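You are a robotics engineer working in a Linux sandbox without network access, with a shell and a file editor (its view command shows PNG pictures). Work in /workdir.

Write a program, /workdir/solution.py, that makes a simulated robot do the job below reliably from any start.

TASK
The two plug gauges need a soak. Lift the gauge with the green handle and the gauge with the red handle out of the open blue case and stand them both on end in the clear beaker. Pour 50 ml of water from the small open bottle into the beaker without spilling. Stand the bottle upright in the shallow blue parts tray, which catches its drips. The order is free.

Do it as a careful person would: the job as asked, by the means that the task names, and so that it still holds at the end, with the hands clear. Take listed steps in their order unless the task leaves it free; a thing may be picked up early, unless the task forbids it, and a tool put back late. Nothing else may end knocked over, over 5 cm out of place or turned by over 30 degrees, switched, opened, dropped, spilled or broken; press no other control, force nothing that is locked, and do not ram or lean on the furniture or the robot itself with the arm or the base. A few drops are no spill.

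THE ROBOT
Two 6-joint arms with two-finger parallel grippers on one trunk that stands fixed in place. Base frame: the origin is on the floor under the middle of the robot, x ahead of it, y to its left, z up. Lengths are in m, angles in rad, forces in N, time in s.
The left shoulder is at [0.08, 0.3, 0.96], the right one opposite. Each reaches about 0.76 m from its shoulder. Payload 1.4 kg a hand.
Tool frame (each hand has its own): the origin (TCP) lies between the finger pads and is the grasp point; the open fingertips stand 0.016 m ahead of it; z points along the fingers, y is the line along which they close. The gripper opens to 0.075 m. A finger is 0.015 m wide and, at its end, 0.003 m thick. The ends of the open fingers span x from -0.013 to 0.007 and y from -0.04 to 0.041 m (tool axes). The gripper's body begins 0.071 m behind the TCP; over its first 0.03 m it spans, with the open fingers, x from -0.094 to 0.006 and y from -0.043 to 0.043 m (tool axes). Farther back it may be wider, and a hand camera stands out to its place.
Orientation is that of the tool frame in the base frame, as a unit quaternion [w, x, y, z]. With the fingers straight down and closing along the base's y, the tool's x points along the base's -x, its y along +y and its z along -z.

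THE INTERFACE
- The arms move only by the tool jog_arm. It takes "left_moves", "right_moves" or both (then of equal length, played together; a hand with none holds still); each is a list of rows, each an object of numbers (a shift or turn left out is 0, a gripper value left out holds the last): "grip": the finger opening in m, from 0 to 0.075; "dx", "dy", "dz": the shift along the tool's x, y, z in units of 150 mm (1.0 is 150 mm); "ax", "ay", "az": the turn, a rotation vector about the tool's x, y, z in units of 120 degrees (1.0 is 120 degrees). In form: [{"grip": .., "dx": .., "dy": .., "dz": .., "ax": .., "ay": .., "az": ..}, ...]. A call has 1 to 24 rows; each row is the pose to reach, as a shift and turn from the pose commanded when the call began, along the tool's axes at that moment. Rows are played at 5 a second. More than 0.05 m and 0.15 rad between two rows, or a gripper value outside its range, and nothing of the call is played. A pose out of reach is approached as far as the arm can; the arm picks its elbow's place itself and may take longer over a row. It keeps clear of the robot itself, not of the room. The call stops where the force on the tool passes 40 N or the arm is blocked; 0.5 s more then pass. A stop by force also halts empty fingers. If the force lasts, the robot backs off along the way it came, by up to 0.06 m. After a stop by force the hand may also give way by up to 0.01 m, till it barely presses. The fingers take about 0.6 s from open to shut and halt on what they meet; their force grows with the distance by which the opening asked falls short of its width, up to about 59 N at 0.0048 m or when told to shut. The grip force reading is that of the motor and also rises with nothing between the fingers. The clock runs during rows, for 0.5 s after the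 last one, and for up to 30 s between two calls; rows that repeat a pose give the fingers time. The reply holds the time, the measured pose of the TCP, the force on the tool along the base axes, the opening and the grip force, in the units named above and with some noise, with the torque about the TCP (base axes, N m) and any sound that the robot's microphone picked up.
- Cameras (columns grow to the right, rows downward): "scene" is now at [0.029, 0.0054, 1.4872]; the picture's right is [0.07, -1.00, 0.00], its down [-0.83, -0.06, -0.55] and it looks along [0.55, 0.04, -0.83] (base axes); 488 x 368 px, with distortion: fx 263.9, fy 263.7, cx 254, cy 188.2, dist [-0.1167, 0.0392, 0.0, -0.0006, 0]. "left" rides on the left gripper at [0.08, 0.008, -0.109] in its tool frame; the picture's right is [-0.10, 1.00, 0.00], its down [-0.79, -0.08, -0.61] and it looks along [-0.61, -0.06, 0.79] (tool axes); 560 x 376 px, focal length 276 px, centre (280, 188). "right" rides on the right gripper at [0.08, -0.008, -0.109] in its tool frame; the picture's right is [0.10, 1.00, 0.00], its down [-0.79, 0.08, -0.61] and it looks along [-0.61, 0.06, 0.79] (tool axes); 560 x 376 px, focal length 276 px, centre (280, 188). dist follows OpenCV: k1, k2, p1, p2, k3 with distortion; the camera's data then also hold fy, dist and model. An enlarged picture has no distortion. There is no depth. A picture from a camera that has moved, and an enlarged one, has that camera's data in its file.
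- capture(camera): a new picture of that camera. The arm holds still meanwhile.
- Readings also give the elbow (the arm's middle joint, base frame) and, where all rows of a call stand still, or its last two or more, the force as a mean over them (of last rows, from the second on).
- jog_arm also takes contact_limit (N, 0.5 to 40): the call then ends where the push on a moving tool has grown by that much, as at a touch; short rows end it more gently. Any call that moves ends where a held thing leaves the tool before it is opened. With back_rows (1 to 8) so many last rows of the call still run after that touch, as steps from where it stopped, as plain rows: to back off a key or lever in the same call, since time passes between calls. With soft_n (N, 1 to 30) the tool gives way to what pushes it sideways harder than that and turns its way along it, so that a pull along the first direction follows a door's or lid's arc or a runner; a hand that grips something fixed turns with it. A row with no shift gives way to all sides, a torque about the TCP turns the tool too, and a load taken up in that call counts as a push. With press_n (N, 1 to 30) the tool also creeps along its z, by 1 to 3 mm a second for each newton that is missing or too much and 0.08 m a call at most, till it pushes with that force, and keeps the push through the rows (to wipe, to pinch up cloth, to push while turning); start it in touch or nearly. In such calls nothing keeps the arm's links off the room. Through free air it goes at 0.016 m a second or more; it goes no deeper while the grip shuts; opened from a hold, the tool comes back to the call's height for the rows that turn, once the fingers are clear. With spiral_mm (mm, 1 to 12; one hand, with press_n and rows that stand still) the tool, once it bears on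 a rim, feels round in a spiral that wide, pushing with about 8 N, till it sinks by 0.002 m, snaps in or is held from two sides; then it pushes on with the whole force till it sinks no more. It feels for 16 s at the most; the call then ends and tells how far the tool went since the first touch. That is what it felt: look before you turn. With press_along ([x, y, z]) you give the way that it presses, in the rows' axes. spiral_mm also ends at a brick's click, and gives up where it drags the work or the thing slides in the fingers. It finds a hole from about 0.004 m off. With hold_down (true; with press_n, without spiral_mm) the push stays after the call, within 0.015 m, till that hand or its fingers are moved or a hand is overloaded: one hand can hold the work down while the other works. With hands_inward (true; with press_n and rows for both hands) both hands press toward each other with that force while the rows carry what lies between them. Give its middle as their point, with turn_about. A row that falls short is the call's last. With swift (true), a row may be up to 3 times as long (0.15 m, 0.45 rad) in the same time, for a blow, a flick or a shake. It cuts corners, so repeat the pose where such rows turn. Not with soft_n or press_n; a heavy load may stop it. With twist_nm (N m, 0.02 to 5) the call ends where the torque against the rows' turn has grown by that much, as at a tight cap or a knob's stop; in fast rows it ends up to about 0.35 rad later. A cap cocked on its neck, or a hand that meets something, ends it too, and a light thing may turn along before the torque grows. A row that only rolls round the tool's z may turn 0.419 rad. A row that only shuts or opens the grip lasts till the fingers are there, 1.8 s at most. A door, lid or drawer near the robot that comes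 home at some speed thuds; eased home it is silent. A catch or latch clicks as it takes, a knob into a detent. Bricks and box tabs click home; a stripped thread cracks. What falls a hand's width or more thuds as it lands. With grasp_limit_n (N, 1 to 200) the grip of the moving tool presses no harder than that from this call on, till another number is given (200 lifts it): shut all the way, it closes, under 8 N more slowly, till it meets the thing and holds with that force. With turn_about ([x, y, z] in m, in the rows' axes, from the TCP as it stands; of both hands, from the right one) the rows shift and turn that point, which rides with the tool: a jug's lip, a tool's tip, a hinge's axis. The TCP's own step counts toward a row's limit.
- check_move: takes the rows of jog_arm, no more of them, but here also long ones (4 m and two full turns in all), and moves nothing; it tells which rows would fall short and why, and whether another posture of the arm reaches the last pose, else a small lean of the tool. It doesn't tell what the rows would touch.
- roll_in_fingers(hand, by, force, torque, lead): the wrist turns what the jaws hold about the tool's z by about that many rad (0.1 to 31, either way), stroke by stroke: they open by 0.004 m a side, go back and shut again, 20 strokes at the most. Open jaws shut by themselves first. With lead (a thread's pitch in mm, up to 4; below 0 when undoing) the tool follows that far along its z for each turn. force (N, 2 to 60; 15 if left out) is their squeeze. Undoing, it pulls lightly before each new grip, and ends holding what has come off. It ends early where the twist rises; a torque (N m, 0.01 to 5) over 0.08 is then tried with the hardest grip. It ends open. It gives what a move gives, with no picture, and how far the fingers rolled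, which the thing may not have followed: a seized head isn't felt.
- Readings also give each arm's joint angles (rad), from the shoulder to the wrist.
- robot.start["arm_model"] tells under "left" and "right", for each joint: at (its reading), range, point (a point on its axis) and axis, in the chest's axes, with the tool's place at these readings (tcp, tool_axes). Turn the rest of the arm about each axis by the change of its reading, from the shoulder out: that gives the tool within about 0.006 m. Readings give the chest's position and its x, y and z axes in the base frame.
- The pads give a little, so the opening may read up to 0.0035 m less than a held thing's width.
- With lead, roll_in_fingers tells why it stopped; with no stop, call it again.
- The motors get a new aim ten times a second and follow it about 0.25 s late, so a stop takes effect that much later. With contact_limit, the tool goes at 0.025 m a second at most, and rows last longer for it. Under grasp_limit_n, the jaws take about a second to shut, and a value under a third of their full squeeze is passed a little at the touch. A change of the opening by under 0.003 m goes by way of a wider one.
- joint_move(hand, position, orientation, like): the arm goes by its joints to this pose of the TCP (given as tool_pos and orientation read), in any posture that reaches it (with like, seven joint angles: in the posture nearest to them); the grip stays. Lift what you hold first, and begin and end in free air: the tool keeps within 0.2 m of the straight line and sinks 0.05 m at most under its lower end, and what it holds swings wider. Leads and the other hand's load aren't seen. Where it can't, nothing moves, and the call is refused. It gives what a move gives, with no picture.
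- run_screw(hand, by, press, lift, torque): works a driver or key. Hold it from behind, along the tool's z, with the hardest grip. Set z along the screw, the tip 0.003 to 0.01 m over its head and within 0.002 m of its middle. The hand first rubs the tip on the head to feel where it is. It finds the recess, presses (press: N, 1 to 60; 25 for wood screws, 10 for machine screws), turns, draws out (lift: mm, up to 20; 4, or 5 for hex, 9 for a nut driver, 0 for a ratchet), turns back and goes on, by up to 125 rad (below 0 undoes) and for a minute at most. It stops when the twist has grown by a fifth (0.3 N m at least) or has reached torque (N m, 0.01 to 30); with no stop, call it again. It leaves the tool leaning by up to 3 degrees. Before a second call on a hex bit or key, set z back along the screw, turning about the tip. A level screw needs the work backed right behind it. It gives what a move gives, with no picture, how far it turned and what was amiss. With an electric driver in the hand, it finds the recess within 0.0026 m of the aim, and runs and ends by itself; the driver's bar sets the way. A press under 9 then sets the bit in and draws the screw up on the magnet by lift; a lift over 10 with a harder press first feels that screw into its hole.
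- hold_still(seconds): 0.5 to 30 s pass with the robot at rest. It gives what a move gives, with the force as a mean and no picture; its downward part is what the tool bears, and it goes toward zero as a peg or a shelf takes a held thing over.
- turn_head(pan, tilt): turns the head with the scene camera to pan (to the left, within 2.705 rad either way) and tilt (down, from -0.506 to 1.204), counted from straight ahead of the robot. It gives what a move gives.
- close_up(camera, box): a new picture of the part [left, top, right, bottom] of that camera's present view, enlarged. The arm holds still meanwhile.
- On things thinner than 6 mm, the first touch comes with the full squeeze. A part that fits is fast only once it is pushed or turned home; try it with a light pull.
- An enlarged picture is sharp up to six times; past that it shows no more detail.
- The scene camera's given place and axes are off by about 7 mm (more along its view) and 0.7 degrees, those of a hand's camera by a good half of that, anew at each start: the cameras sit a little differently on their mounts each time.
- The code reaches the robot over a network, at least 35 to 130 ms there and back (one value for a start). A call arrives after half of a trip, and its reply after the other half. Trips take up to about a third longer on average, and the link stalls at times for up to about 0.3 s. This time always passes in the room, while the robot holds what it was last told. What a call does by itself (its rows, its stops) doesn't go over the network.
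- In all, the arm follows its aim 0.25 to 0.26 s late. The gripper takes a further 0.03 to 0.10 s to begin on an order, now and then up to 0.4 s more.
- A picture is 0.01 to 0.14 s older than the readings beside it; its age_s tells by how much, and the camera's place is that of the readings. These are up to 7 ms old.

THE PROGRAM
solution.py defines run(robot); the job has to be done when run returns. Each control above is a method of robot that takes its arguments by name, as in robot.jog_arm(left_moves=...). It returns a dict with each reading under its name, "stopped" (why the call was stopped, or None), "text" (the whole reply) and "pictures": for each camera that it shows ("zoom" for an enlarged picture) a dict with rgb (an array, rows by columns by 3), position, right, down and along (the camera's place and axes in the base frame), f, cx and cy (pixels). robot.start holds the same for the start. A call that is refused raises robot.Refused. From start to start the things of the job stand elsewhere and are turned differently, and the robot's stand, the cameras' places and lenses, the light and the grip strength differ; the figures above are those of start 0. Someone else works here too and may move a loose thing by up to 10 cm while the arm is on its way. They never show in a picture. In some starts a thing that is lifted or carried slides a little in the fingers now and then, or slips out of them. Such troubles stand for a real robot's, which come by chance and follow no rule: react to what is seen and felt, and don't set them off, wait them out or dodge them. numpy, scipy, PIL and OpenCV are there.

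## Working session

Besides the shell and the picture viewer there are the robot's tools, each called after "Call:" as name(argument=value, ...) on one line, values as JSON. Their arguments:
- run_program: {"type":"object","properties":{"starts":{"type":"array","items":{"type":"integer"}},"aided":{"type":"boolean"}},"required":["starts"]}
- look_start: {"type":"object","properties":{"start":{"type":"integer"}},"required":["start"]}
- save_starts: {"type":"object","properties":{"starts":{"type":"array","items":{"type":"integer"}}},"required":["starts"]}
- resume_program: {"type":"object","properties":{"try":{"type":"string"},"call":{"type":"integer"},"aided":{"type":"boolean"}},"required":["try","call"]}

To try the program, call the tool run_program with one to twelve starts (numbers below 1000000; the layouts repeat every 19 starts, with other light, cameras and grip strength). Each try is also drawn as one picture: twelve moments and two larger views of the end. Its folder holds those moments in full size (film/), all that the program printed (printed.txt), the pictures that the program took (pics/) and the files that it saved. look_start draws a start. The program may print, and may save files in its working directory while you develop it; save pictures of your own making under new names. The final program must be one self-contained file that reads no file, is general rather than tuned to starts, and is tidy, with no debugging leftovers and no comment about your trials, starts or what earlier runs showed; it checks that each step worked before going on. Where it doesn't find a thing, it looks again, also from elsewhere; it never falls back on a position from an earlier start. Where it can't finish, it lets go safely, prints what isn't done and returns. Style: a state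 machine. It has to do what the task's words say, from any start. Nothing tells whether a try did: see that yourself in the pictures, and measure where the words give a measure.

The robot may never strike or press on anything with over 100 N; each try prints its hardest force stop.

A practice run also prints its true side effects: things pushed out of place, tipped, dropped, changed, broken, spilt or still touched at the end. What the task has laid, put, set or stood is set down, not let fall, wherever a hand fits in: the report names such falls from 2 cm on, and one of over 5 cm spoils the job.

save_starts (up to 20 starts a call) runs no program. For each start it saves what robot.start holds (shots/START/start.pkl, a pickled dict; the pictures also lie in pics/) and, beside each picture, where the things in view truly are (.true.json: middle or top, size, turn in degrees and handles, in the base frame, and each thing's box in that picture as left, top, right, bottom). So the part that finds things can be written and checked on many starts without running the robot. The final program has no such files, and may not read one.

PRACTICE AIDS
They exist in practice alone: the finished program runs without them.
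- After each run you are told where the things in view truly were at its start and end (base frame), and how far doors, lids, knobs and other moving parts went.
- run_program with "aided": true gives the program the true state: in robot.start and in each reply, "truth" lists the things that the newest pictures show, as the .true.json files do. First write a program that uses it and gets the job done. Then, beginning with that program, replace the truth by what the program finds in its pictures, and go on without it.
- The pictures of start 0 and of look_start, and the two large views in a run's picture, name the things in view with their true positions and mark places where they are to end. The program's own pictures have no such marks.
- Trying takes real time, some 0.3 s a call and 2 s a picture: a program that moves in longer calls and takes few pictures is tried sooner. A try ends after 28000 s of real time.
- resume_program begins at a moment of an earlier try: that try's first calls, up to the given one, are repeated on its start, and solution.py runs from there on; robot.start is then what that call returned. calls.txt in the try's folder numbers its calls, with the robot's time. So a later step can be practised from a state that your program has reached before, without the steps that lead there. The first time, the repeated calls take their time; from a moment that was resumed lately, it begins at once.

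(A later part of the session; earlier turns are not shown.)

```bash
cd /workdir && cat src/p4_plan.py
```

```text
# ------------------------------------------------------------------------------------------------------------- plans

BOTTLE = np.concatenate([circle(radius, z, 12) for radius, z in
                         [(BOTTLE_RADIUS, z) for z in np.linspace(0, 0.1, 9)] + [(0.019, 0.112), (0.014, 0.123), (0.012, 0.14)]])
CARRY_Z, GAUGE_CARRY_Z, LYING_Z = BENCH_Z + 0.125, BENCH_Z + 0.072, BENCH_Z + HANDLE_FLATS / 2
HOVER, HIGH_HOVER, GRIP_HEIGHT = 0.035, 0.053, 0.083
BOTTLE_GAP, SEARCH_GAP, PICK_GAP, RELEASE_GAP = 0.047, 0.045, 0.029, 0.019
LEAST_BOTTLE_GAP, LEAST_GAP = 0.043, 0.008  # below these the fingers are off the bottle's body, and empty
DROPS = (0.009, 0.013, 0.016, 0.019)  # heights over the floor at which a gauge may be let go, if the fingers need room


class Layout:
    """Where the things stand on the bench; None for one that is not there."""

    def __init__(self):
        self.case = self.tray = self.bottle = self.beaker = None

    def obstacles(self, *without):
        found = Obstacles()
        if "bench" not in without:
            found.add_box(standing((1.3, 0), z=BENCH_Z - 0.1), (2, 3, 0.2))
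        edge = max([CONTROLS_Y] + [pose.p[1] + 0.08 for pose in vars(self).values() if pose is not None])
        found.add_box(standing((1.3, edge + 0.5)), (2, 1, 0.22))
        if self.case is not None:
            found.add_box(composed(self.case, CASE_LID), LID_SIZE)
            for middle, size in (*CASE_WALLS, CASE_CATCH):
                found.add_box(composed(self.case, Pose(np.array(middle), np.eye(3))), size)
        if self.tray is not None and "tray" not in without:
            found.add_box(shifted(self.tray, TRAY_SIZE[2] / 2 * UP), TRAY_SIZE)
        if self.bottle is not None and "bottle" not in without:
            found.add_cylinder(self.bottle.p, BOTTLE_RADIUS, BOTTLE_HEIGHT)
        if self.beaker is not None and "beaker" not in without:
            found.add_cylinder(self.beaker.p, BEAKER_RADIUS + 0.002, BEAKER_HEIGHT)
        return found

    def marks(self):
        """For each thing, points round a part that shows it well, and by how many pixels it may shift unheeded."""
        parts = {"case": (corners(CASE_SIZE, CASE_BOX), 3), "tray": (TRAY, 2), "beaker": (circle(0.032), 0),
                 "bottle": (np.r_[circle(0.028, 0.045), circle(0.028, 0.095)], 2)}
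        return {name: (placed(parts[name][0], pose), parts[name][1]) for name, pose in vars(self).items() if pose is not None}

    def bottle_in_tray(self):
        room = np.array(TRAY_SIZE[:2]) / 2 - BOTTLE_RADIUS
        return self.bottle is not None and (np.abs(relative(self.bottle.p, self.tray)[:2]) < room).all()

    def support_z(self, point):
        """The height of what a thing at this place lies on."""
        for thing, size, floor in ((self.case, CASE_SIZE, CASE_FLOOR), (self.tray, TRAY_SIZE, TRAY_FLOOR)):
            if thing is not None and (np.abs(relative(point, thing)[:2]) < np.array(size[:2]) / 2).all():
                return BENCH_Z + floor
        return BENCH_Z


def least_room(obstacles, body, *poses):
    return obstacles.clearance(np.concatenate([placed(body, pose) for pose in poses]))


def best_reachable(arm, options, worth=0.01):
    """The best plan of options (score, poses, plan), where ample reach is `worth` so much; None if none is in reach."""
    best, best_score = None, -math.inf
    for score, poses, plan in sorted(options, key=lambda option: -option[0]):
        if score <= best_score:
            break
        ease = arm.ease(*poses)
        if ease > 0.05 and score - worth * (1 - ease) > best_score:
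            best, best_score = plan, score - worth * (1 - ease)
    return best


def sight_room(eye, target, points):
    """How far a body stays from a line of sight; negative if it is in the way."""
    across = (points - eye) @ turn_between(UP, target - eye)[:, :2]
    return -cv2.pointPolygonTest(cv2.convexHull(1000 * across.astype(np.float32)), (0, 0), True) / 1000


def plan_bottle_grip(arm, layout):
    """Poses to see the bottle from above, to see it from close by, and to grip it."""
    obstacles, body, options = layout.obstacles("bottle"), gripper_points(WIDE_OPEN), []
    for pitch, swing in itertools.product((20, 24, 28, 33, 38), range(-70, 71, 10)):
        heading = arm.bearing(layout.bottle.p) + swing
        R, back = pointing(heading, pitch), -level(heading)
        grip = Pose(layout.bottle.p + GRIP_HEIGHT * UP - 0.002 * R[:, 2], R)
        near = shifted(grip, 0.06 * back + 0.012 * UP)
        high = Pose(grip.p + 0.11 * back + 0.12 * UP, pointing(heading, pitch + 22))
        room = least_room(obstacles, body, near, shifted(grip, 0.03 * back), grip)
        if room > 0.004:
            score = min(room, 0.022) - 1e-4 * abs(swing) - 9e-4 * pitch
            options.append((score, (high, near, grip, shifted(grip, 0.14 * UP)), (high, near, grip)))
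    return best_reachable(arm, options)


def upright_axes(axis, heading):
    """Tool axes along a heading in which a direction of the tool frame points up."""
    R = pointing(heading, 30)
    return turn_between(R @ axis, UP) @ R


def bottle_at(held, foot, heading):
    R = upright_axes(held.R[:, 2], heading)
    return Pose(foot - R @ held.p, R)


def plan_bottle_stand(arm, layout, held, place, eye):
    """The heading to set the bottle down with, so that the hand hides little of the place."""
    obstacles, body, options = layout.obstacles(), gripper_points(WIDE_OPEN), []
    for heading in arm.bearing(place) + np.arange(-70, 71, 10):
        down = bottle_at(held, place, heading)
        high, away = shifted(down, (CARRY_Z - place[2]) * UP), shifted(down, 0.02 * UP - 0.055 * level(heading))
        room = least_room(obstacles, body, down, away)
        if room > 0.002:
            score = min(room, 0.02) + 0.1 * min(sight_room(eye, place, placed(body, high)), 0.06) - 2e-5 * abs(heading + 20)
            options.append((score, (high, down, away), heading))
    return best_reachable(arm, options)


class PourPath:
    """Tool poses that tip the bottle toward a heading while its lip comes over the beaker."""

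    TILTS = np.array([0, 20, 40, 55, 70, 80, 90, 105])
    BACKS = np.array([0.09, 0.066, 0.04, 0.02, 0.006, 0.006, 0.006, 0.006])

    def __init__(self, held, beaker, toward, skew):
        self.held, self.beaker, self.toward, self.skew = held, beaker, toward, skew
        self.body = np.r_[gripper_points(BOTTLE_GAP), placed(BOTTLE, held)]
        self.lifts = []
        for tilt in self.TILTS:
            points = placed(self.body, self.at(tilt, 0)) - beaker.p
            over = np.hypot(*points[:, :2].T) < BEAKER_RADIUS + (0.014 if tilt > 55 else 0.028)
            clear = BEAKER_HEIGHT - points[over, 2].min(initial=1) + (0.012 if tilt > 55 else 0.025)
            self.lifts.append(max(clear, (CARRY_Z - BENCH_Z + BOTTLE_HEIGHT - BEAKER_HEIGHT) * (1 - tilt / 90)))

    def at(self, tilt, lift=None):
        lift = np.interp(tilt, self.TILTS, self.lifts) if lift is None else lift
        upright, way = upright_axes(self.held.R[:, 2], self.toward + self.skew), level(self.toward)
        lip = placed(BOTTLE_HEIGHT * UP, self.held) + MOUTH_RADIUS * way @ upright
        R = turn_about(level(self.toward + 90), tilt) @ upright
        return Pose(self.beaker.p + (BEAKER_HEIGHT + lift) * UP - np.interp(tilt, self.TILTS, self.BACKS) * way - R @ lip, R)

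    def holding(self, held):
        return PourPath(held, self.beaker, self.toward, self.skew)

    def stream_room(self):
        """How far the fingers stay from the falling water."""
        pose = self.at(90)
        lip = placed(BOTTLE_HEIGHT * UP, composed(pose, self.held)) - MOUTH_RADIUS * UP
        points = placed(gripper_points(BOTTLE_GAP), pose)
        below = points[points[:, 2] < lip[2] + 0.002]
        return min((sight_room(top, top - UP, below) for top in (lip, lip + 0.02 * level(self.toward)) if len(below)), default=1)

    def between(self, first, last):
        return [self.at(tilt) for tilt in np.linspace(first, last, 2 + int(abs(last - first) / 4))[1:]]


def plan_pour(arm, layout, held, eye):
    """A way to pour that keeps clear of things and lets the head camera see the beaker's foot."""
    obstacles, options = layout.obstacles("beaker"), []
    for toward, skew in itertools.product(range(-150, -69, 5), (30, 38, 45, 53, 60, 70)):
        path = PourPath(held, layout.beaker, toward, skew)
        poses = [path.at(tilt) for tilt in (0, 20, 40, 55, 80, 97)]
        room, q = least_room(obstacles, path.body, *poses), arm.kinematics.solve(path.at(90))
        if room > 0.01 and q is not None:
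            parts = arm.limbs(q) + [placed(path.body, pose) for pose in poses[-2:]]
            sight = min(sight_room(eye, layout.beaker.p + 0.025 * level(0), part) for part in parts)
            score = min(room, 0.03) + 2 * min(sight, 0.015) + 3 * min(path.stream_room(), 0.02)
            options.append((score - 0.3 * np.interp(90, path.TILTS, path.lifts), poses, path))
    return best_reachable(arm, options, 0.025)


# How a lying gauge is gripped: where along it, with which arguments of `over_gauge`, and how far beside its middle.
Style = namedtuple("Style", "place slant lean side offset", defaults=[0])
# The way in: the heights from which the hand has its first and its last look, and the gap with which it then goes down.
Pick = namedtuple("Pick", "style first last gap")


def over_gauge(heading, slant, lean, side):
    """Tool axes for a lying gauge: the fingers slant toward its steel end, and side 1 has the camera at that end."""
    along = level(heading)
    R = pointing(heading, 90 - slant) @ turn_about(UP, 180 * (side > 0))
    return turn_about(along, lean) @ R


def gauge_grip(gauge, style):
    """The pose in which the fingertips stand beside a lying gauge, level with the underside of its handle."""
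    place, slant, lean, side, offset = style
    R = over_gauge(heading_of(gauge.R[:, 0]), slant, lean, side)
    return Pose(placed([place, offset, 0], gauge) - HANDLE_FLATS / 2 * UP - R @ FINGERTIP, R)


def end_styles(slant):
    return [Style(0.0025 - HANDLE_LENGTH / 2, slant, lean, 1) for lean in (0, -8, 8, -15, 15)]


MIDDLE_STYLES = [Style(*style) for style in
                 itertools.product((0.005, 0.02, -0.012), (0, -12, 12, -26, 26), (0, -9, 9, -18, 18), (1, -1))]
# Gaps and offsets, the roomiest first. With the largest offsets a finger lands on the gauge and rakes it from a wall.
STRADDLES = [(PICK_GAP, 0), (0.023, 0), (PICK_GAP, 0.004), (PICK_GAP, -0.004), (0.019, 0)]
RAKES = [(PICK_GAP, side * offset) for offset in (0.007, 0.01, 0.013) for side in (1, -1)]


def blurred_gripper(gap):
    """The gripper's points, drawn out along the gauge: in that direction the hand's camera is least sure."""
    points = gripper_points(gap, 9)
    return points + np.outer(np.interp(points[:, 0], (-0.003, FINGER_BACK), (-0.004, 0.004)), [1, 0, 0])


def plan_pick(arm, layout, gauge, styles, neighbour=None, least=0.004, missed=()):
    """The way to a lying gauge that is likeliest to work, of those that leave the fingers `least` room from other things.

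    Each style that has missed the gauge makes the plan warier, and less ready to grip in the same place again.
    """
    obstacles, options, wariness = layout.obstacles("bench"), [], 0.0007 * min(len(missed), 4)
    if neighbour is not None:
        obstacles.add_box(Pose(placed(GAUGE.mean(axis=0), neighbour), neighbour.R), np.ptp(GAUGE, axis=0))
    bodies, tips = {gap: blurred_gripper(gap) for gap, _ in STRADDLES}, blurred_gripper(SEARCH_GAP)
    tips = tips[tips[:, 2] > -0.01]
    for style in styles:
        ways, repeats = [], sum((style.place, style.side) == (other.place, other.side) for other in missed)
        cost = 1.5e-4 * abs(style.lean) + 7e-5 * abs(style.slant) - 0.1 * min(style.place, 0) + 0.002 * repeats
        for gap, offset in STRADDLES + RAKES * (least < 0):
            grip, play = gauge_grip(gauge, style._replace(offset=offset)), gap / 2 - HANDLE_RADIUS - abs(offset)
            low_room = least_room(obstacles, tips, shifted(grip, HOVER * UP))
            first, last = (HOVER if low_room > needed else HIGH_HOVER for needed in (0.025, 0.006))
            room = min(least_room(obstacles, tips, shifted(grip, last * UP)),
                       least_room(obstacles, bodies[gap], shifted(grip, 2 * max(-play, 0) * UP)))
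            odds = ndtr((room - wariness) / 0.002) * (0.4 + 0.6 * ndtr(play / 0.002))
            score = 0.02 * odds + 0.3 * min(room, 0.012) + 0.3 * min(room, play) - 0.1 * last - cost
            if room > least:
                ways.append((score, (shifted(grip, first * UP), grip), Pick(style._replace(offset=offset), first, last, gap)))
            if room > 0.008:
                break
        options += sorted(ways, key=lambda way: way[0])[-1:]
    return best_reachable(arm, options)


def plan_turning_places(arm, layout, view, slant):
    """Poses on plain, free bench in which a gauge can be gripped by the end of its handle.

    The best come first: midway between the bench's edges, and far enough from the lid for the hand to turn.
    """
    shade = view.shade(1.0)
    rough = np.hypot(*np.gradient(shade))
    light = np.median(view.sample(shade, circle(0.06) + layout.beaker.p))
    obstacles, spots, places = layout.obstacles("bench"), [], []
    for x, y in itertools.product(np.arange(0.36, 0.65, 0.02), np.arange(-0.48, 0.0, 0.02)):
        patch = np.concatenate([circle(radius, BENCH_Z, 24) for radius in (0.01, 0.025, 0.04, 0.055)]) + [x, y, 0]
        plain = np.sort(view.sample(rough, patch))[-4] < 0.07 and view.sample(shade, patch).min() > light - 0.7
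        if plain and view.shows(patch).all() and obstacles.clearance(patch + 0.01 * UP) > 0.02:
            spots.append((x, y))
    for x, y in spots:
        cramped = max(0.15 - obstacles.clearance(np.array([[x, y, BENCH_Z + 0.14]])), 0)
        cost = abs(x - np.median(spots, axis=0)[0]) + 0.4 * abs(y + 0.28) + 3 * cramped
        places += [(cost + 1e-3 * heading, standing((x, y), heading, LYING_Z)) for heading in (70, 85, 100)]
    for _, gauge in sorted(places, key=lambda place: place[0]):
        if plan_pick(arm, layout, gauge, end_styles(slant)[:1]):
            yield gauge


def plan_gauge_lay(arm, layout, view, held, next_slant):
    """The tool pose that lays the held gauge on the best turning place within reach."""
    slant, side = np.clip(math.degrees(math.asin(held.R[2, 0])), -12, 34), held.R[0, 0]
    obstacles, body = layout.obstacles("bench"), gripper_points(PICK_GAP)
    for place in plan_turning_places(arm, layout, view, next_slant):
        options = []
        for lean in (0, -8, 8, -16):
            R = over_gauge(heading_of(place.R[:, 0]), slant, lean, side)
            down = Pose(place.p - R @ held.p, R)
            poses = Pose(standing(down.p, z=GAUGE_CARRY_Z).p, R), down
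            if least_room(obstacles, body, *poses) > 0.03:
                options.append((-5e-4 * abs(lean), poses, down))
        down = best_reachable(arm, options)
        if down is not None:
            return down
    return None


def plan_above(arm, layout, pose):
    """A reachable pose higher up from which the arm can go straight to a pose."""
    obstacles, body, options = layout.obstacles(), gripper_points(SEARCH_GAP), []
    for lift, tip in itertools.product((0.1, 0.07, 0.04), (0, 10, 20, 30)):
        high = Pose(pose.p + lift * UP, turn_about(level(arm.bearing(pose.p) - 90), tip) @ pose.R)
        if least_room(obstacles, body, high) > 0.015:
            options.append((lift - 0.002 * tip, (high, pose), high))
    return best_reachable(arm, options) or pose


def room_in_beaker(points):
    """The least distance from the wall, for sets of points that are meant to be in or over the beaker."""
    inside = BEAKER_BORE - np.hypot(points[..., 0], points[..., 1])
    return np.maximum(inside, 0.8 * (points[..., 2] - BEAKER_HEIGHT)).min(axis=-1)


def room_from_gauge(gauge, points):
    x, y, z = np.moveaxis(relative(points, gauge), -1, 0)
    across = np.hypot(y, z) - np.where(x < HANDLE_LENGTH / 2, HANDLE_RADIUS, STEEL_RADIUS)
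    return depth_out(np.stack([across, -HANDLE_LENGTH / 2 - x], axis=-1)).min(axis=-1)


def foot_at(held, place, R):
    """The tool pose that brings the held gauge's steel end to a place."""
    return Pose(place - R @ placed(GAUGE_FOOT, held), R)


def plan_watch(arm, layout, eye, tried):
    """A pose, away from those tried, from which a free hand sees the beaker's mouth and does not hide it from the head."""
    mouth, obstacles, body, options = layout.beaker.p + BEAKER_HEIGHT * UP, layout.obstacles(), gripper_points(WIDE_OPEN), []
    for swing, pitch, steeper in itertools.product(range(40, 81, 8), (18, 24, 31), (16, 24, 32)):
        heading = heading_of(mouth - eye) - swing
        camera, R = mouth - 0.37 * pointing(heading, pitch)[:, 2], pointing(heading, pitch + steeper)
        pose = Pose(camera - R @ HAND_CAMERA, R)
        q = arm.kinematics.solve(pose)
        if q is not None and least_room(obstacles, body, pose) > 0.04:
            sights = [sight_room(eye, mouth + 0.04 * UP, part) for part in (*arm.limbs(q), placed(body, pose))]
            sights.append(0.03 + sight_room(camera, mouth, placed(BOTTLE, layout.bottle)))
            score = min(*sights, 0.055) + 1e-3 * min(swing, 66) + 5e-4 * pitch + 4e-4 * steeper
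            options.append((score - 0.012 * sum(np.linalg.norm(pose.p - place) < 0.035 for place in tried), [pose], pose))
    return best_reachable(arm, options)


# Tool poses with the gauge over the beaker, with its steel inside, and on the rest of its way down.
Stand = namedtuple("Stand", "score high middle way_down")


def plan_gauge_stand(arm, layout, held, standing_gauges, eye, reserve):
    """How to lower the held gauge upright into the beaker, in the head's sight and with reach in reserve.

    The first gauge goes to the far side, which leaves room for the second.
    """
    beaker, obstacles, body, options = layout.beaker.p, layout.obstacles("beaker"), gripper_points(RELEASE_GAP), []
    inner = np.r_[body[(body[:, 2] > -0.04) & (body[:, 0] > -0.012)], placed(GAUGE, held)] - placed(GAUGE_FOOT, held)
    spots = np.array(list(itertools.product(np.arange(-0.014, 0.021, 0.002), np.arange(-0.015, 0.016, 0.003), DROPS)))
    bearing, palm = arm.bearing(beaker), body[(body[:, 2] < -0.045) & (body[:, 0] < 0.01)]
    for swing, lean in itertools.product((0, 12, 25, 40), (0, 3, -3, -6, -10)):
        heading = max(bearing - 10, heading_of(beaker - eye) + 30) + swing
        R, flatter, half_flatter = (turn_about(level(heading + 90), lean - less) @ upright_axes(-held.R[:, 0], heading)
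                                    for less in (0, 12, 5))
        feet = spots @ turn_about(UP, heading).T + BEAKER_FLOOR * UP
        points = feet[:, None] + np.r_[inner @ R.T, circle(STEEL_RADIUS, -0.008, 6)]
        room = np.min([room_in_beaker(points), *(room_from_gauge(other, beaker + points) for other in standing_gauges)], axis=0)
        scores = np.interp(room, (-0.03, 0.004, 0.0075, 0.03), (-0.06, 0.008, 0.0115, 0.014))
        scores -= np.interp(spots[:, 2], DROPS, (0, 0.001, 0.003, 0.0065)) + np.interp(abs(lean), (0, 3, 10), (0, 0.0015, 0.009))
        scores -= 0 if standing_gauges else 0.5 * np.hypot(spots[:, 0] - 0.016, spots[:, 1])
        best = np.argmax(scores)
        spot = beaker + feet[best]
        down = foot_at(held, spot, R)
        around = least_room(obstacles, body, down)
        if room[best] < 0.001 or around < 0.004:
            continue
        way_down = [shifted(down, height * UP) for height in (0.024, 0.012, 0)]
        for cost, over, within in ((0, R, R), (0.0002, flatter, R), (0.0005, flatter, half_flatter)):
            high, middle = (foot_at(held, standing(spot, z=BENCH_Z + BEAKER_HEIGHT + height).p, axes)
                            for height, axes in ((0.028, over), (-0.022, within)))
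            sight = sight_room(eye, placed(GAUGE_JOINT, composed(middle, held)), placed(palm, middle))
            score = scores[best] + 0.4 * min(around, 0.016) - 2e-5 * abs(swing - 12) - cost
            score += np.interp(sight, (-0.01, 0, 0.006), (-0.012, -0.0015, 0))
            score += 0.0015 * (abs(heading - heading_of(arm.goal.R[:, 2])) < 5)
            reached = [shifted(pose, reserve * level(bearing)) for pose in (way_down[0], middle, high)]
            options.append((score, reached, Stand(score, high, middle, way_down)))
    return best_reachable(arm, options, 0.003)


def plan_slant(arm, layout, standing_gauges, eye):
    """The slant of the fingers to a gauge with which it is best stood in the beaker."""
    def score(slant):
        gauge = standing((0, 0), z=LYING_Z)
        held = seen_from(gauge_grip(gauge, end_styles(slant)[0]), gauge)
        plan = plan_gauge_stand(arm, layout, held, standing_gauges, eye, 0.012)
        return -1 if plan is None else plan.score
    return max((22, 26, 30, 34), key=score)
```

```bash
cd /workdir && head -90 runs/032_start61/log.txt | cut -c1-190
```

```text
[0 0s] == get_ready look round
[0 3s] set_gap left 0.0598 short [ 0.1  0.3 -0.4] beaker [0.6115 0.0276]
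[1 4s] set_gap left 0.0199 short [ 0.1 -0.  -0.3] beaker [0.6115 0.0276]
[2 4s] fit_fingertips [-5.1 -0.4  2.8]
[2 8s] set_gap right 0.06 short [-0.8 -0.  -0.7] beaker [0.6115 0.0276]
[3 9s] set_gap right 0.02 short [-0.8  0.5 -0.7] beaker [0.6115 0.0276]
[4 9s] fit_fingertips [-1.3 -1.6 -1.9]
[4 9s] == survey look round
[8 17s] fit_foot_ring [-0.6  0.5] 1.00 ml before 0.0
[8 17s] inspect_beaker ml 0.0 case [ 0.583 -0.202] tray [0.469 0.141] bottle [0.625 0.134] beaker [0.623 0.028]
[8 17s] == grip_bottle pour
[8 17s] plan_bottle_grip -16/28
[10 25s] fit_near_bottle [-4.6 -8.  -6.4] [0.0585 0.0048 0.9983]
[11 28s] fit_near_bottle [-7.5 -1.6  1.2] [-0.0035  0.0319  0.9995]
[11 32s] squeeze left 0.0471 short [1.8 1.  2.6]
[12 34s] fit_held_bottle [ 3.2 -1.4  0.7] 0.0deg 0.74 est-true [-7.9 -2.6  2. ] tilt 1.7 true tilt 2 z [0.904, 1.046] at [ -0.5 108.4]
[12 37s] == tip_bottle pour
[12 37s] plan_pour -100 60 [170.  132.2  94.4  75.1  46.2  36.8  32.4  47.3] stream 12.6
[14 41s] fit_held_bottle [-0.1  0.1 -0.1] 0.0deg 0.64 est-true [-9.8  0.6  2.6] tilt 0.2 true tilt 0 z [1.004, 1.145] at [ 27.5 100.4]
[16 48s] fit_near_foot 1.00 el 49
[16 48s] learn_error [11.4 -2.7  0.2] [2.4 0.4 0. ] scene off [11.2  0.8  0. ]
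[17 48s] fit_held_bottle [ 0.8  0.7 -1.6] 0.0deg 0.79 est-true [ 2.3 -0.6 -0.1] tilt 57.2 true tilt 55 z [0.95, 1.087] at [22.5 80.4]
[18 54s] == pour pour
[19 54s] fit_foot_ring [-0.6  0.6] 1.00 ml before 0.0 tilt 73.0
[20 54s] fit_held_bottle [ 1.2  0.8 -1.5] 0.0deg 0.80 est-true [ 2.   0.1 -0.3] tilt 73.0 true tilt 71 z [0.955, 1.066] at [ 9.5 76.4]
[21 58s] fit_foot_ring [-0.6  0.6] 1.00 ml before 0.0 tilt 74.7
[22 58s] fit_held_bottle [ 1.3  0.5 -1.1] 0.0deg 0.81 est-true [ 2.3 -0.2 -1.8] tilt 74.7 true tilt 73 z [0.965, 1.072] at [10.5 76.4]
[23 63s] fit_foot_ring [-0.6  0.6] 1.00 ml before 0.1 tilt 76.6
[24 63s] fit_held_bottle [ 1.3  1.  -1.6] 0.0deg 0.82 est-true [ 2.8  0.  -1.6] tilt 76.6 true tilt 75 z [0.966, 1.07] at [ 9.5 77.4]
[25 67s] fit_foot_ring [-0.6  0.6] 1.00 ml before -0.0 tilt 78.8
[26 67s] fit_held_bottle [ 1.1  0.9 -1.5] 0.0deg 0.85 est-true [ 2.7 -0.5 -0.9] tilt 78.8 true tilt 77 z [0.965, 1.064] at [ 9.5 78.4]
[27 71s] fit_foot_ring [-0.6  0.4] 1.00 ml before 0.0 tilt 80.9
[28 71s] fit_held_bottle [ 1.5  0.8 -1.4] 0.0deg 0.84 est-true [ 2.6  0.3 -1.7] tilt 80.9 true tilt 79 z [0.967, 1.062] at [ 8.5 77.4]
[29 76s] fit_foot_ring [-0.6  0.4] 1.00 ml before -0.0 tilt 82.8
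[30 76s] fit_held_bottle [ 1.3  0.7 -1.4] 0.0deg 0.84 est-true [ 2.5  0.7 -1.9] tilt 82.8 true tilt 81 z [0.973, 1.064] at [ 9.5 76.4]
[31 80s] fit_foot_ring [-0.6  0.5] 0.95 ml before -0.3 tilt 84.9
[32 80s] fit_held_bottle [ 1.5  0.6 -1.4] 0.0deg 0.81 est-true [ 2.5  0.  -0.7] tilt 84.9 true tilt 83 z [0.978, 1.063] at [ 9.5 77.4]
[33 84s] fit_foot_ring [-1.   0.3] 0.76 ml before -0.1 tilt 86.6
[34 84s] fit_held_bottle [ 1.7  1.  -1.7] 0.0deg 0.76 est-true [ 2.3  0.9 -1.4] tilt 86.6 true tilt 85 z [0.982, 1.064] at [ 9.5 76.4]
[35 88s] fit_foot_ring [1.7 0.4] 0.39 ml before -4.2 tilt 89.2
[36 91s] fit_foot_ring [0.8 0.3] 0.44 ml before 22.4 tilt 89.2
[37 92s] fit_foot_ring [0.8 0.3] 0.42 ml before 18.0 tilt 89.2
[38 92s] fit_held_bottle [ 1.7  0.7 -1.3] 0.0deg 0.74 est-true [ 2.5  0.4 -0.8] tilt 89.2 true tilt 87 z [0.984, 1.06] at [ 9.5 76.4]
[39 96s] fit_foot_ring [2.2 0.4] 0.38 ml before 14.0 tilt 90.9
[40 98s] fit_foot_ring [1.7 0.2] 0.36 ml before 26.9 tilt 90.9
[41 100s] fit_foot_ring [2.4 0.5] 0.34 ml before 24.7 tilt 90.9
[42 101s] fit_foot_ring [2.3 0.5] 0.35 ml before 26.9 tilt 90.9
[43 102s] fit_foot_ring [1.8 0.3] 0.36 ml before 27.7 tilt 90.9
[44 103s] fit_foot_ring [1.8 0.3] 0.35 ml before 26.1 tilt 90.9
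[45 103s] fit_held_bottle [ 1.6  0.9 -1.5] 0.0deg 0.75 est-true [ 2.7  0.1 -1. ] tilt 90.9 true tilt 89 z [0.99, 1.062] at [ 8.5 76.4]
[46 108s] fit_foot_ring [3.8 0.7] 0.31 ml before 26.1 tilt 92.6
[47 110s] fit_foot_ring [3.9 0.5] 0.33 ml before 43.4 tilt 92.5
[48 111s] fit_foot_ring [4.  0.5] 0.31 ml before 43.6 tilt 92.5
[49 112s] fit_foot_ring [4.  0.5] 0.31 ml before 43.8 tilt 92.5
[50 114s] fit_foot_ring [4.1 0.5] 0.30 ml before 44.2 tilt 92.5
[51 115s] fit_foot_ring [4.4 0.6] 0.30 ml before 44.8 tilt 92.5
[52 115s] fit_held_bottle [ 1.8  0.8 -1.9] 0.0deg 0.76 est-true [ 2.1  0.5 -0.5] tilt 92.5 true tilt 91 z [1.0, 1.071] at [10.5 74.4]
[53 119s] fit_foot_ring [5.1 0.5] 0.28 ml before 45.2 tilt 93.3
[54 122s] fit_foot_ring [3.9 0.3] 0.30 ml before 55.4 tilt 93.3
[55 123s] fit_foot_ring [4.  0.3] 0.30 ml before 49.8 tilt 93.3
[56 124s] fit_foot_ring [3.9 0.3] 0.30 ml before 44.4 tilt 93.3
[57 125s] fit_foot_ring [3.9 0.3] 0.30 ml before 44.3 tilt 93.3
[58 126s] fit_foot_ring [3.9 0.3] 0.30 ml before 44.2 tilt 93.2
[59 126s] fit_held_bottle [ 1.9  1.  -1.8] 0.0deg 0.76 est-true [ 2.8  1.  -0.5] tilt 93.2 true tilt 91 z [1.001, 1.073] at [10.5 73.4]
[60 131s] fit_foot_ring [5.2 0.6] 0.28 ml before 44.2 tilt 93.5
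[61 133s] fit_foot_ring [5.6 0.7] 0.29 ml before 56.7 tilt 93.5
[62 134s] fit_foot_ring [4.3 0.3] 0.29 ml before 58.5 tilt 93.5
[63 136s] fit_foot_ring [4.2 0.3] 0.29 ml before 56.7 tilt 93.5
[64 137s] fit_foot_ring [4.3 0.3] 0.29 ml before 52.2 tilt 93.5
[65 138s] fit_foot_ring [4.2 0.3] 0.29 ml before 47.5 tilt 93.5
[66 138s] fit_held_bottle [ 1.8  0.9 -1.5] 0.0deg 0.79 est-true [ 2.9  1.  -0.8] tilt 93.5 true tilt 92 z [1.002, 1.075] at [10.5 73.4]
[67 143s] fit_foot_ring [5.1 0.8] 0.26 ml before 47.2 tilt 93.8
[68 145s] fit_foot_ring [5.4 0.7] 0.21 ml before 55.3 tilt 93.8
[69 146s] fit_foot_ring [5.4 0.7] 0.23 ml before 57.1 tilt 93.8
[69 146s] == right_bottle pour
[69 152s] == survey pour
[72 159s] fit_foot_ring [5.3 0.2] 0.96 ml before 58.2 tilt 1.3
[72 159s] inspect_beaker ml 56.3 case [ 0.583 -0.202] tray [0.469 0.141] bottle None beaker [0.623 0.029]
[72 159s] == stand_bottle stand the bottle
[73 163s] fit_held_bottle [-1.1 -0.9  2.2] 0.0deg 0.78 est-true [-0.5 -7.4  1.4] tilt 0.2 true tilt 3 z [1.002, 1.144] at [-151.5  117.4]
[75 166s] fit_held_bottle [-1.1 -0.9  1.6] 0.0deg 0.79 est-true [-0.6 -5.6  2.3] tilt 0.3 true tilt 3 z [0.914, 1.057] at [-152.5  116.4]
[76 173s] lower_till_touch True at [0.4716 0.1419 0.9759] lag -0.9 pressing [ 1.7 -0.4  7.6] steps [ 3.8  2.4 -0.2  0.2  0.2]
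[77 174s] set_gap left 0.0744 short [ 1.7 -1.3  8. ] beaker [0.6115 0.0276]
[77 176s] == survey stand the bottle
[80 182s] fit_rim [ 0.4937 -0.2168] 0.24
[81 182s] fit_rim [ 0.5473 -0.1415] 0.33
[83 182s] inspect_beaker ml 56.3 case [ 0.582 -0.202] tray [0.473 0.139] bottle [0.477 0.139] beaker [0.623 0.029]
[83 182s] == seek_gauge stand the red gauge
[85 182s] find_resting_gauge red in case [-29.1  12.2   9.7] -90 pitch 0 est-true [ 1.2 -3.9 -0.3]
[86 182s] find_resting_gauge green in case [22.  12.3  9.7] -90 pitch 0 est-true [ 2.3 -4.  -0.3]
```

View /workdir/runs/032_start61/film.png

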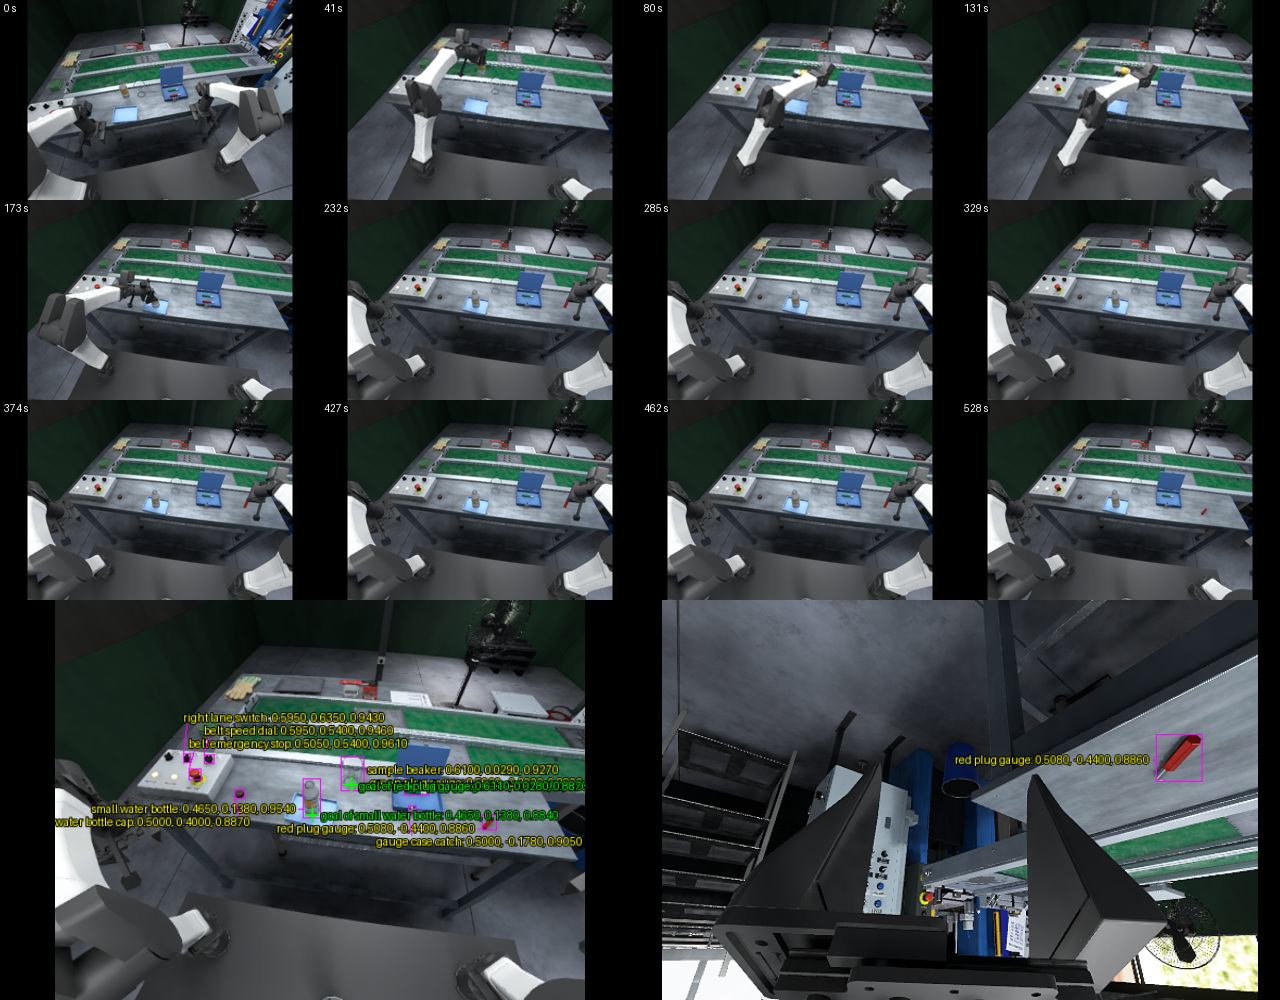

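```bash
cd /workdir && sed -n 90,125p runs/032_start61/log.txt | cut -c1-220; cat /tmp/w1.py; cat tools/lib.py; python /tmp/w1.py 4 032_start61:7,18,32,34,36,43,50,57,64,68,71,82
```

```text
[86 182s] find_resting_gauge green in case [22.  12.3  9.7] -90 pitch 0 est-true [ 2.3 -4.  -0.3]
[86 182s] plan_slant 30
[86 182s] == grip_gauge stand the red gauge
[86 182s] plan_pick (0.02, -12, 9, -1, 0) (0.053, 0.035, 0.023)
[88 202s] fit_near_gauge [-14.7   5.8   4.6] -86.1
[89 204s] fit_near_gauge [-0.3  0.5  3.7] -85.7
[89 206s] set_gap right 0.023 short [-0.8 -0.8  2.6] beaker [0.6115 0.0276]
[89 213s] lower_till_touch True at [ 0.5366 -0.2042  0.9021] lag 1.6 pressing [-0.8 -0.3  8.8] steps [2.2 3.5 3.3 1.4 0.2 0.2]
[89 215s] squeeze right 0.0133 short [-0.2 -0.   8.6]
[90 216s] fit_held_gauge [-0.8  0.   0.2] 0.3deg 0.86 end [45.1 -0.4 19.7] slant -12 est-true [-13.6   2.9   2.3] lean 90 true tilt 28 z [0.915, 0.934] at [ -72.5 -227.6]
[90 216s] == lay_gauge stand the red gauge
[90 216s] SETBACK no free place to lay the gauge down
[90 216s] == recover stand the red gauge
[90 224s] == survey look round
[93 232s] fit_rim [ 0.5471 -0.1584] 0.35
[94 232s] fit_rim [ 0.3639 -0.4441] 0.15
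[96 232s] inspect_beaker ml 56.3 case [ 0.583 -0.202] tray [0.473 0.139] bottle [0.477 0.139] beaker [0.623 0.029]
[96 232s] == lay_gauge stand the red gauge
[96 232s] SETBACK no free place to lay the gauge down
[96 232s] == recover stand the red gauge
[96 246s] == survey look round
[99 246s] fit_rim [ 0.5477 -0.1408] 0.33
[100 246s] fit_rim [ 0.364  -0.4441] 0.16
[102 246s] inspect_beaker ml 56.3 case [ 0.583 -0.202] tray [0.473 0.139] bottle [0.477 0.139] beaker [0.623 0.029]
[102 246s] == lay_gauge stand the red gauge
[102 246s] SETBACK no free place to lay the gauge down
[102 246s] == recover stand the red gauge
[102 260s] == survey look round
[105 260s] fit_rim [ 0.3639 -0.4442] 0.17
[106 260s] fit_rim [ 0.5479 -0.1416] 0.31
[108 260s] inspect_beaker ml 56.3 case [ 0.583 -0.202] tray [0.473 0.139] bottle [0.477 0.139] beaker [0.623 0.029]
[108 260s] == lay_gauge stand the red gauge
[108 260s] SETBACK no free place to lay the gauge down
[108 260s] == recover stand the red gauge
[108 273s] == survey look round
[111 273s] fit_rim [ 0.5477 -0.1408] 0.33
exec(open('/workdir/tools/lib.py').read())
ims=[]
def bgr(s): return np.ascontiguousarray(s['pic']['rgb'][...,::-1])
def tag(a,t):
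    a=a.copy(); cv2.putText(a,t,(4,14),0,.45,(0,255,255),1); return a
for spec in sys.argv[2:]:
    run,idx=spec.split(':'); S=shots('029_start'+run if '_' not in run else run)
    for i in idx.split(','):
        s=S[int(i)]; ims.append(tag(bgr(s),f"{run}:{i} {s['tag']} {s['cam']}"))
mont('/workdir/view/a.png',ims,int(sys.argv[1]))
import sys,glob,pickle,json,os,time
def _load(*parts):
    src=''.join(open(f'/workdir/src/{p}.py').read() for p in parts)
    exec(compile(src,'parts','exec'),globals())
_load(*[os.path.basename(f)[:-3] for f in sorted(glob.glob('/workdir/src/p[0-9]_*.py'))])
np.set_printoptions(precision=4,suppress=True,linewidth=200)
def start_shot(k):
    s=pickle.load(open(f'/workdir/shots/{k}/start.pkl','rb'))
    t=json.load(open(glob.glob(f'/workdir/shots/{k}/pics/*scene*.true.json')[0]))
    return s,{x['name']:x for x in t['things']}
def shots(run):
    S=pickle.load(open(glob.glob(f'/workdir/runs/{run}/shots.pkl')[0],'rb')); T={}
    for s in S:
        T.update(s['truth']); s['all']=dict(T)
        if isinstance(s['pic']['rgb'],bytes): s['pic']['rgb']=cv2.imdecode(np.frombuffer(s['pic']['rgb'],np.uint8),1)[...,::-1]
    return S
def foot(T,n): return np.array([*T[n]['centre'][:2],0.88])
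def tool_of(s):
    r=s['read']; c=s['cam']; w,x,y,z=r[c+'_orientation']
    return Pose(np.array(r[c+'_tool_pos']),Rotation.from_quat([x,y,z,w]).as_matrix())
def draw(view,pts,col=(0,255,255),img=None,sc=1):
    if img is None: img=cv2.resize(np.clip(view.rgb[...,::-1],0,255).astype(np.uint8),None,fx=sc,fy=sc,interpolation=cv2.INTER_CUBIC).copy()
    for u,v in view.project(np.reshape(pts,(-1,3))):
        if abs(u)<5000 and abs(v)<5000: cv2.circle(img,(int(((u+.5)*sc-.5)*16),int(((v+.5)*sc-.5)*16)),12,col,-1,cv2.LINE_AA,4)
    return img
def mont(out,ims,cols,sc=1):
    ims=[cv2.resize(a,None,fx=sc,fy=sc,interpolation=cv2.INTER_AREA) for a in ims]
    H=max(a.shape[0] for a in ims);W=max(a.shape[1] for a in ims)
    M=np.zeros((-(-len(ims)//cols)*H,cols*W,3),np.uint8)
    for i,a in enumerate(ims): M[i//cols*H:i//cols*H+a.shape[0],i%cols*W:i%cols*W+a.shape[1]]=a if a.ndim==3 else a[...,None]
    cv2.imwrite(out,M)
def edges_of(view,image,outline,pose,reach,least):
    points,normals=np.hsplit(outline(view,pose),[3]); W=placed(points,pose); px=view.project(W)
    st=np.arange(-reach-3,reach+3.1,.25); s=px[:,None]+normals[:,None]*st[:,None]
    val=ndimage.map_coordinates(image,[s[...,1],s[...,0]],order=1,mode='nearest')
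    f=-14*ndimage.gaussian_filter1d(val,4,axis=1,order=1,mode='nearest'); f[:,abs(st)>reach]=0
    b=np.argmax(f*(1-.4*abs(st)/reach),1); ok=(f.max(1)>least)&view.shows(W,2)
    return W[ok],normals[ok],(px+normals*st[b][:,None])[ok]
def beaker_axis(T):
    b=T['sample beaker']; return foot(T,'sample beaker')-0.002*level(b['yaw']+180)
def pnp(view,T,init=None,use='KBTCG'):
    import copy
    r,g,b=cv2.split(np.log(cv2.GaussianBlur(view.rgb,(0,0),.6)+8)); tint=np.clip(np.minimum((g-r)/.12-.35,(b-g)/.05+2.5),0,1)
    C=foot(T,'red plug gauge')+[.028,0,0] if 'blue gauge case' not in T else foot(T,'blue gauge case')
    M=[]
    if 'K' in use: M+=[(-view.shade(),band_outline(FOOT_RING),standing(beaker_axis(T)),.1)]
    if 'B' in use: M+=[(view.paint('label'),label_outline,standing(foot(T,'small water bottle')),.3)]
    if 'T' in use and 'blue parts tray' in T: M+=[(tint,silhouette(TRAY),standing(foot(T,'blue parts tray'),T['blue parts tray']['yaw']),.3)]
    if 'C' in use: M+=[(view.paint('case'),silhouette(corners(CASE_SIZE,CASE_BOX)),standing(C),.3)]
    if 'G' in use: M+=[(view.paint(c),silhouette(HANDLE),Pose(np.array(T[c+' plug gauge']['centre'])+[0,.012,0],turn_about(UP,-90)),.3) for c in('red','green')]
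    M=[m for m in M if relative(m[2].p,view.pose)[2]>0.08]
    v=copy.copy(view); p0=view.pose; x=np.zeros(6) if init is None else np.r_[0,0,0,init]
    def setp(x): v.pose=Pose(p0.p+x[:3],turn(x[3:])@p0.R)
    for reach in (14,8,5,3,2):
        setp(x); E=[edges_of(v,im,o,p,reach,l) for im,o,p,l in M]; W,N,P=(np.concatenate(e) for e in zip(*E))
        def res(x): setp(x); return np.r_[((v.project(W)-P)*N).sum(1)/max(reach/4,.7),x[:3]/.02]
        x=least_squares(res,x,loss='cauchy',x_scale=.01).x
    r=res(x); return v,x,(abs(r)<2).sum(),np.concatenate([placed(o(v,p)[:,:3],p) for im,o,p,l in M])
class FakeRobot:
    Refused=RuntimeError
    def __init__(s,start): s.start=start
def fake(k):
    s,T=start_shot(k); link=Link(FakeRobot(s)); lay=Layout()
    if k==3: T['blue parts tray']['yaw']=T['blue parts tray']['yaw']
    lay.case=standing(foot(T,'red plug gauge')+[.028,0,0]); lay.beaker=standing(foot(T,'sample beaker')); lay.bottle=standing(foot(T,'small water bottle')); lay.tray=standing(foot(T,'blue parts tray'),T['blue parts tray']['yaw'])
    return s,T,Arm(link,'left'),Arm(link,'right'),lay
def hp(R): return f"{heading_of(R[:,2]):.0f}/{-math.degrees(math.asin(R[2,2])):.0f}"
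def hv(s):
    v=View(s['pic']); tool=tool_of(s); err=Pose(*s['error']); true=Pose(tool.p+err.p,err.R@tool.R)
    v.pose=composed(true,shifted(seen_from(tool,v.pose),s['misfit'])); return v,true
def lay_of(s):
    lay=Layout()
    for k,p in s['lay'].items(): setattr(lay,k,p and Pose(*p))
    return lay
```

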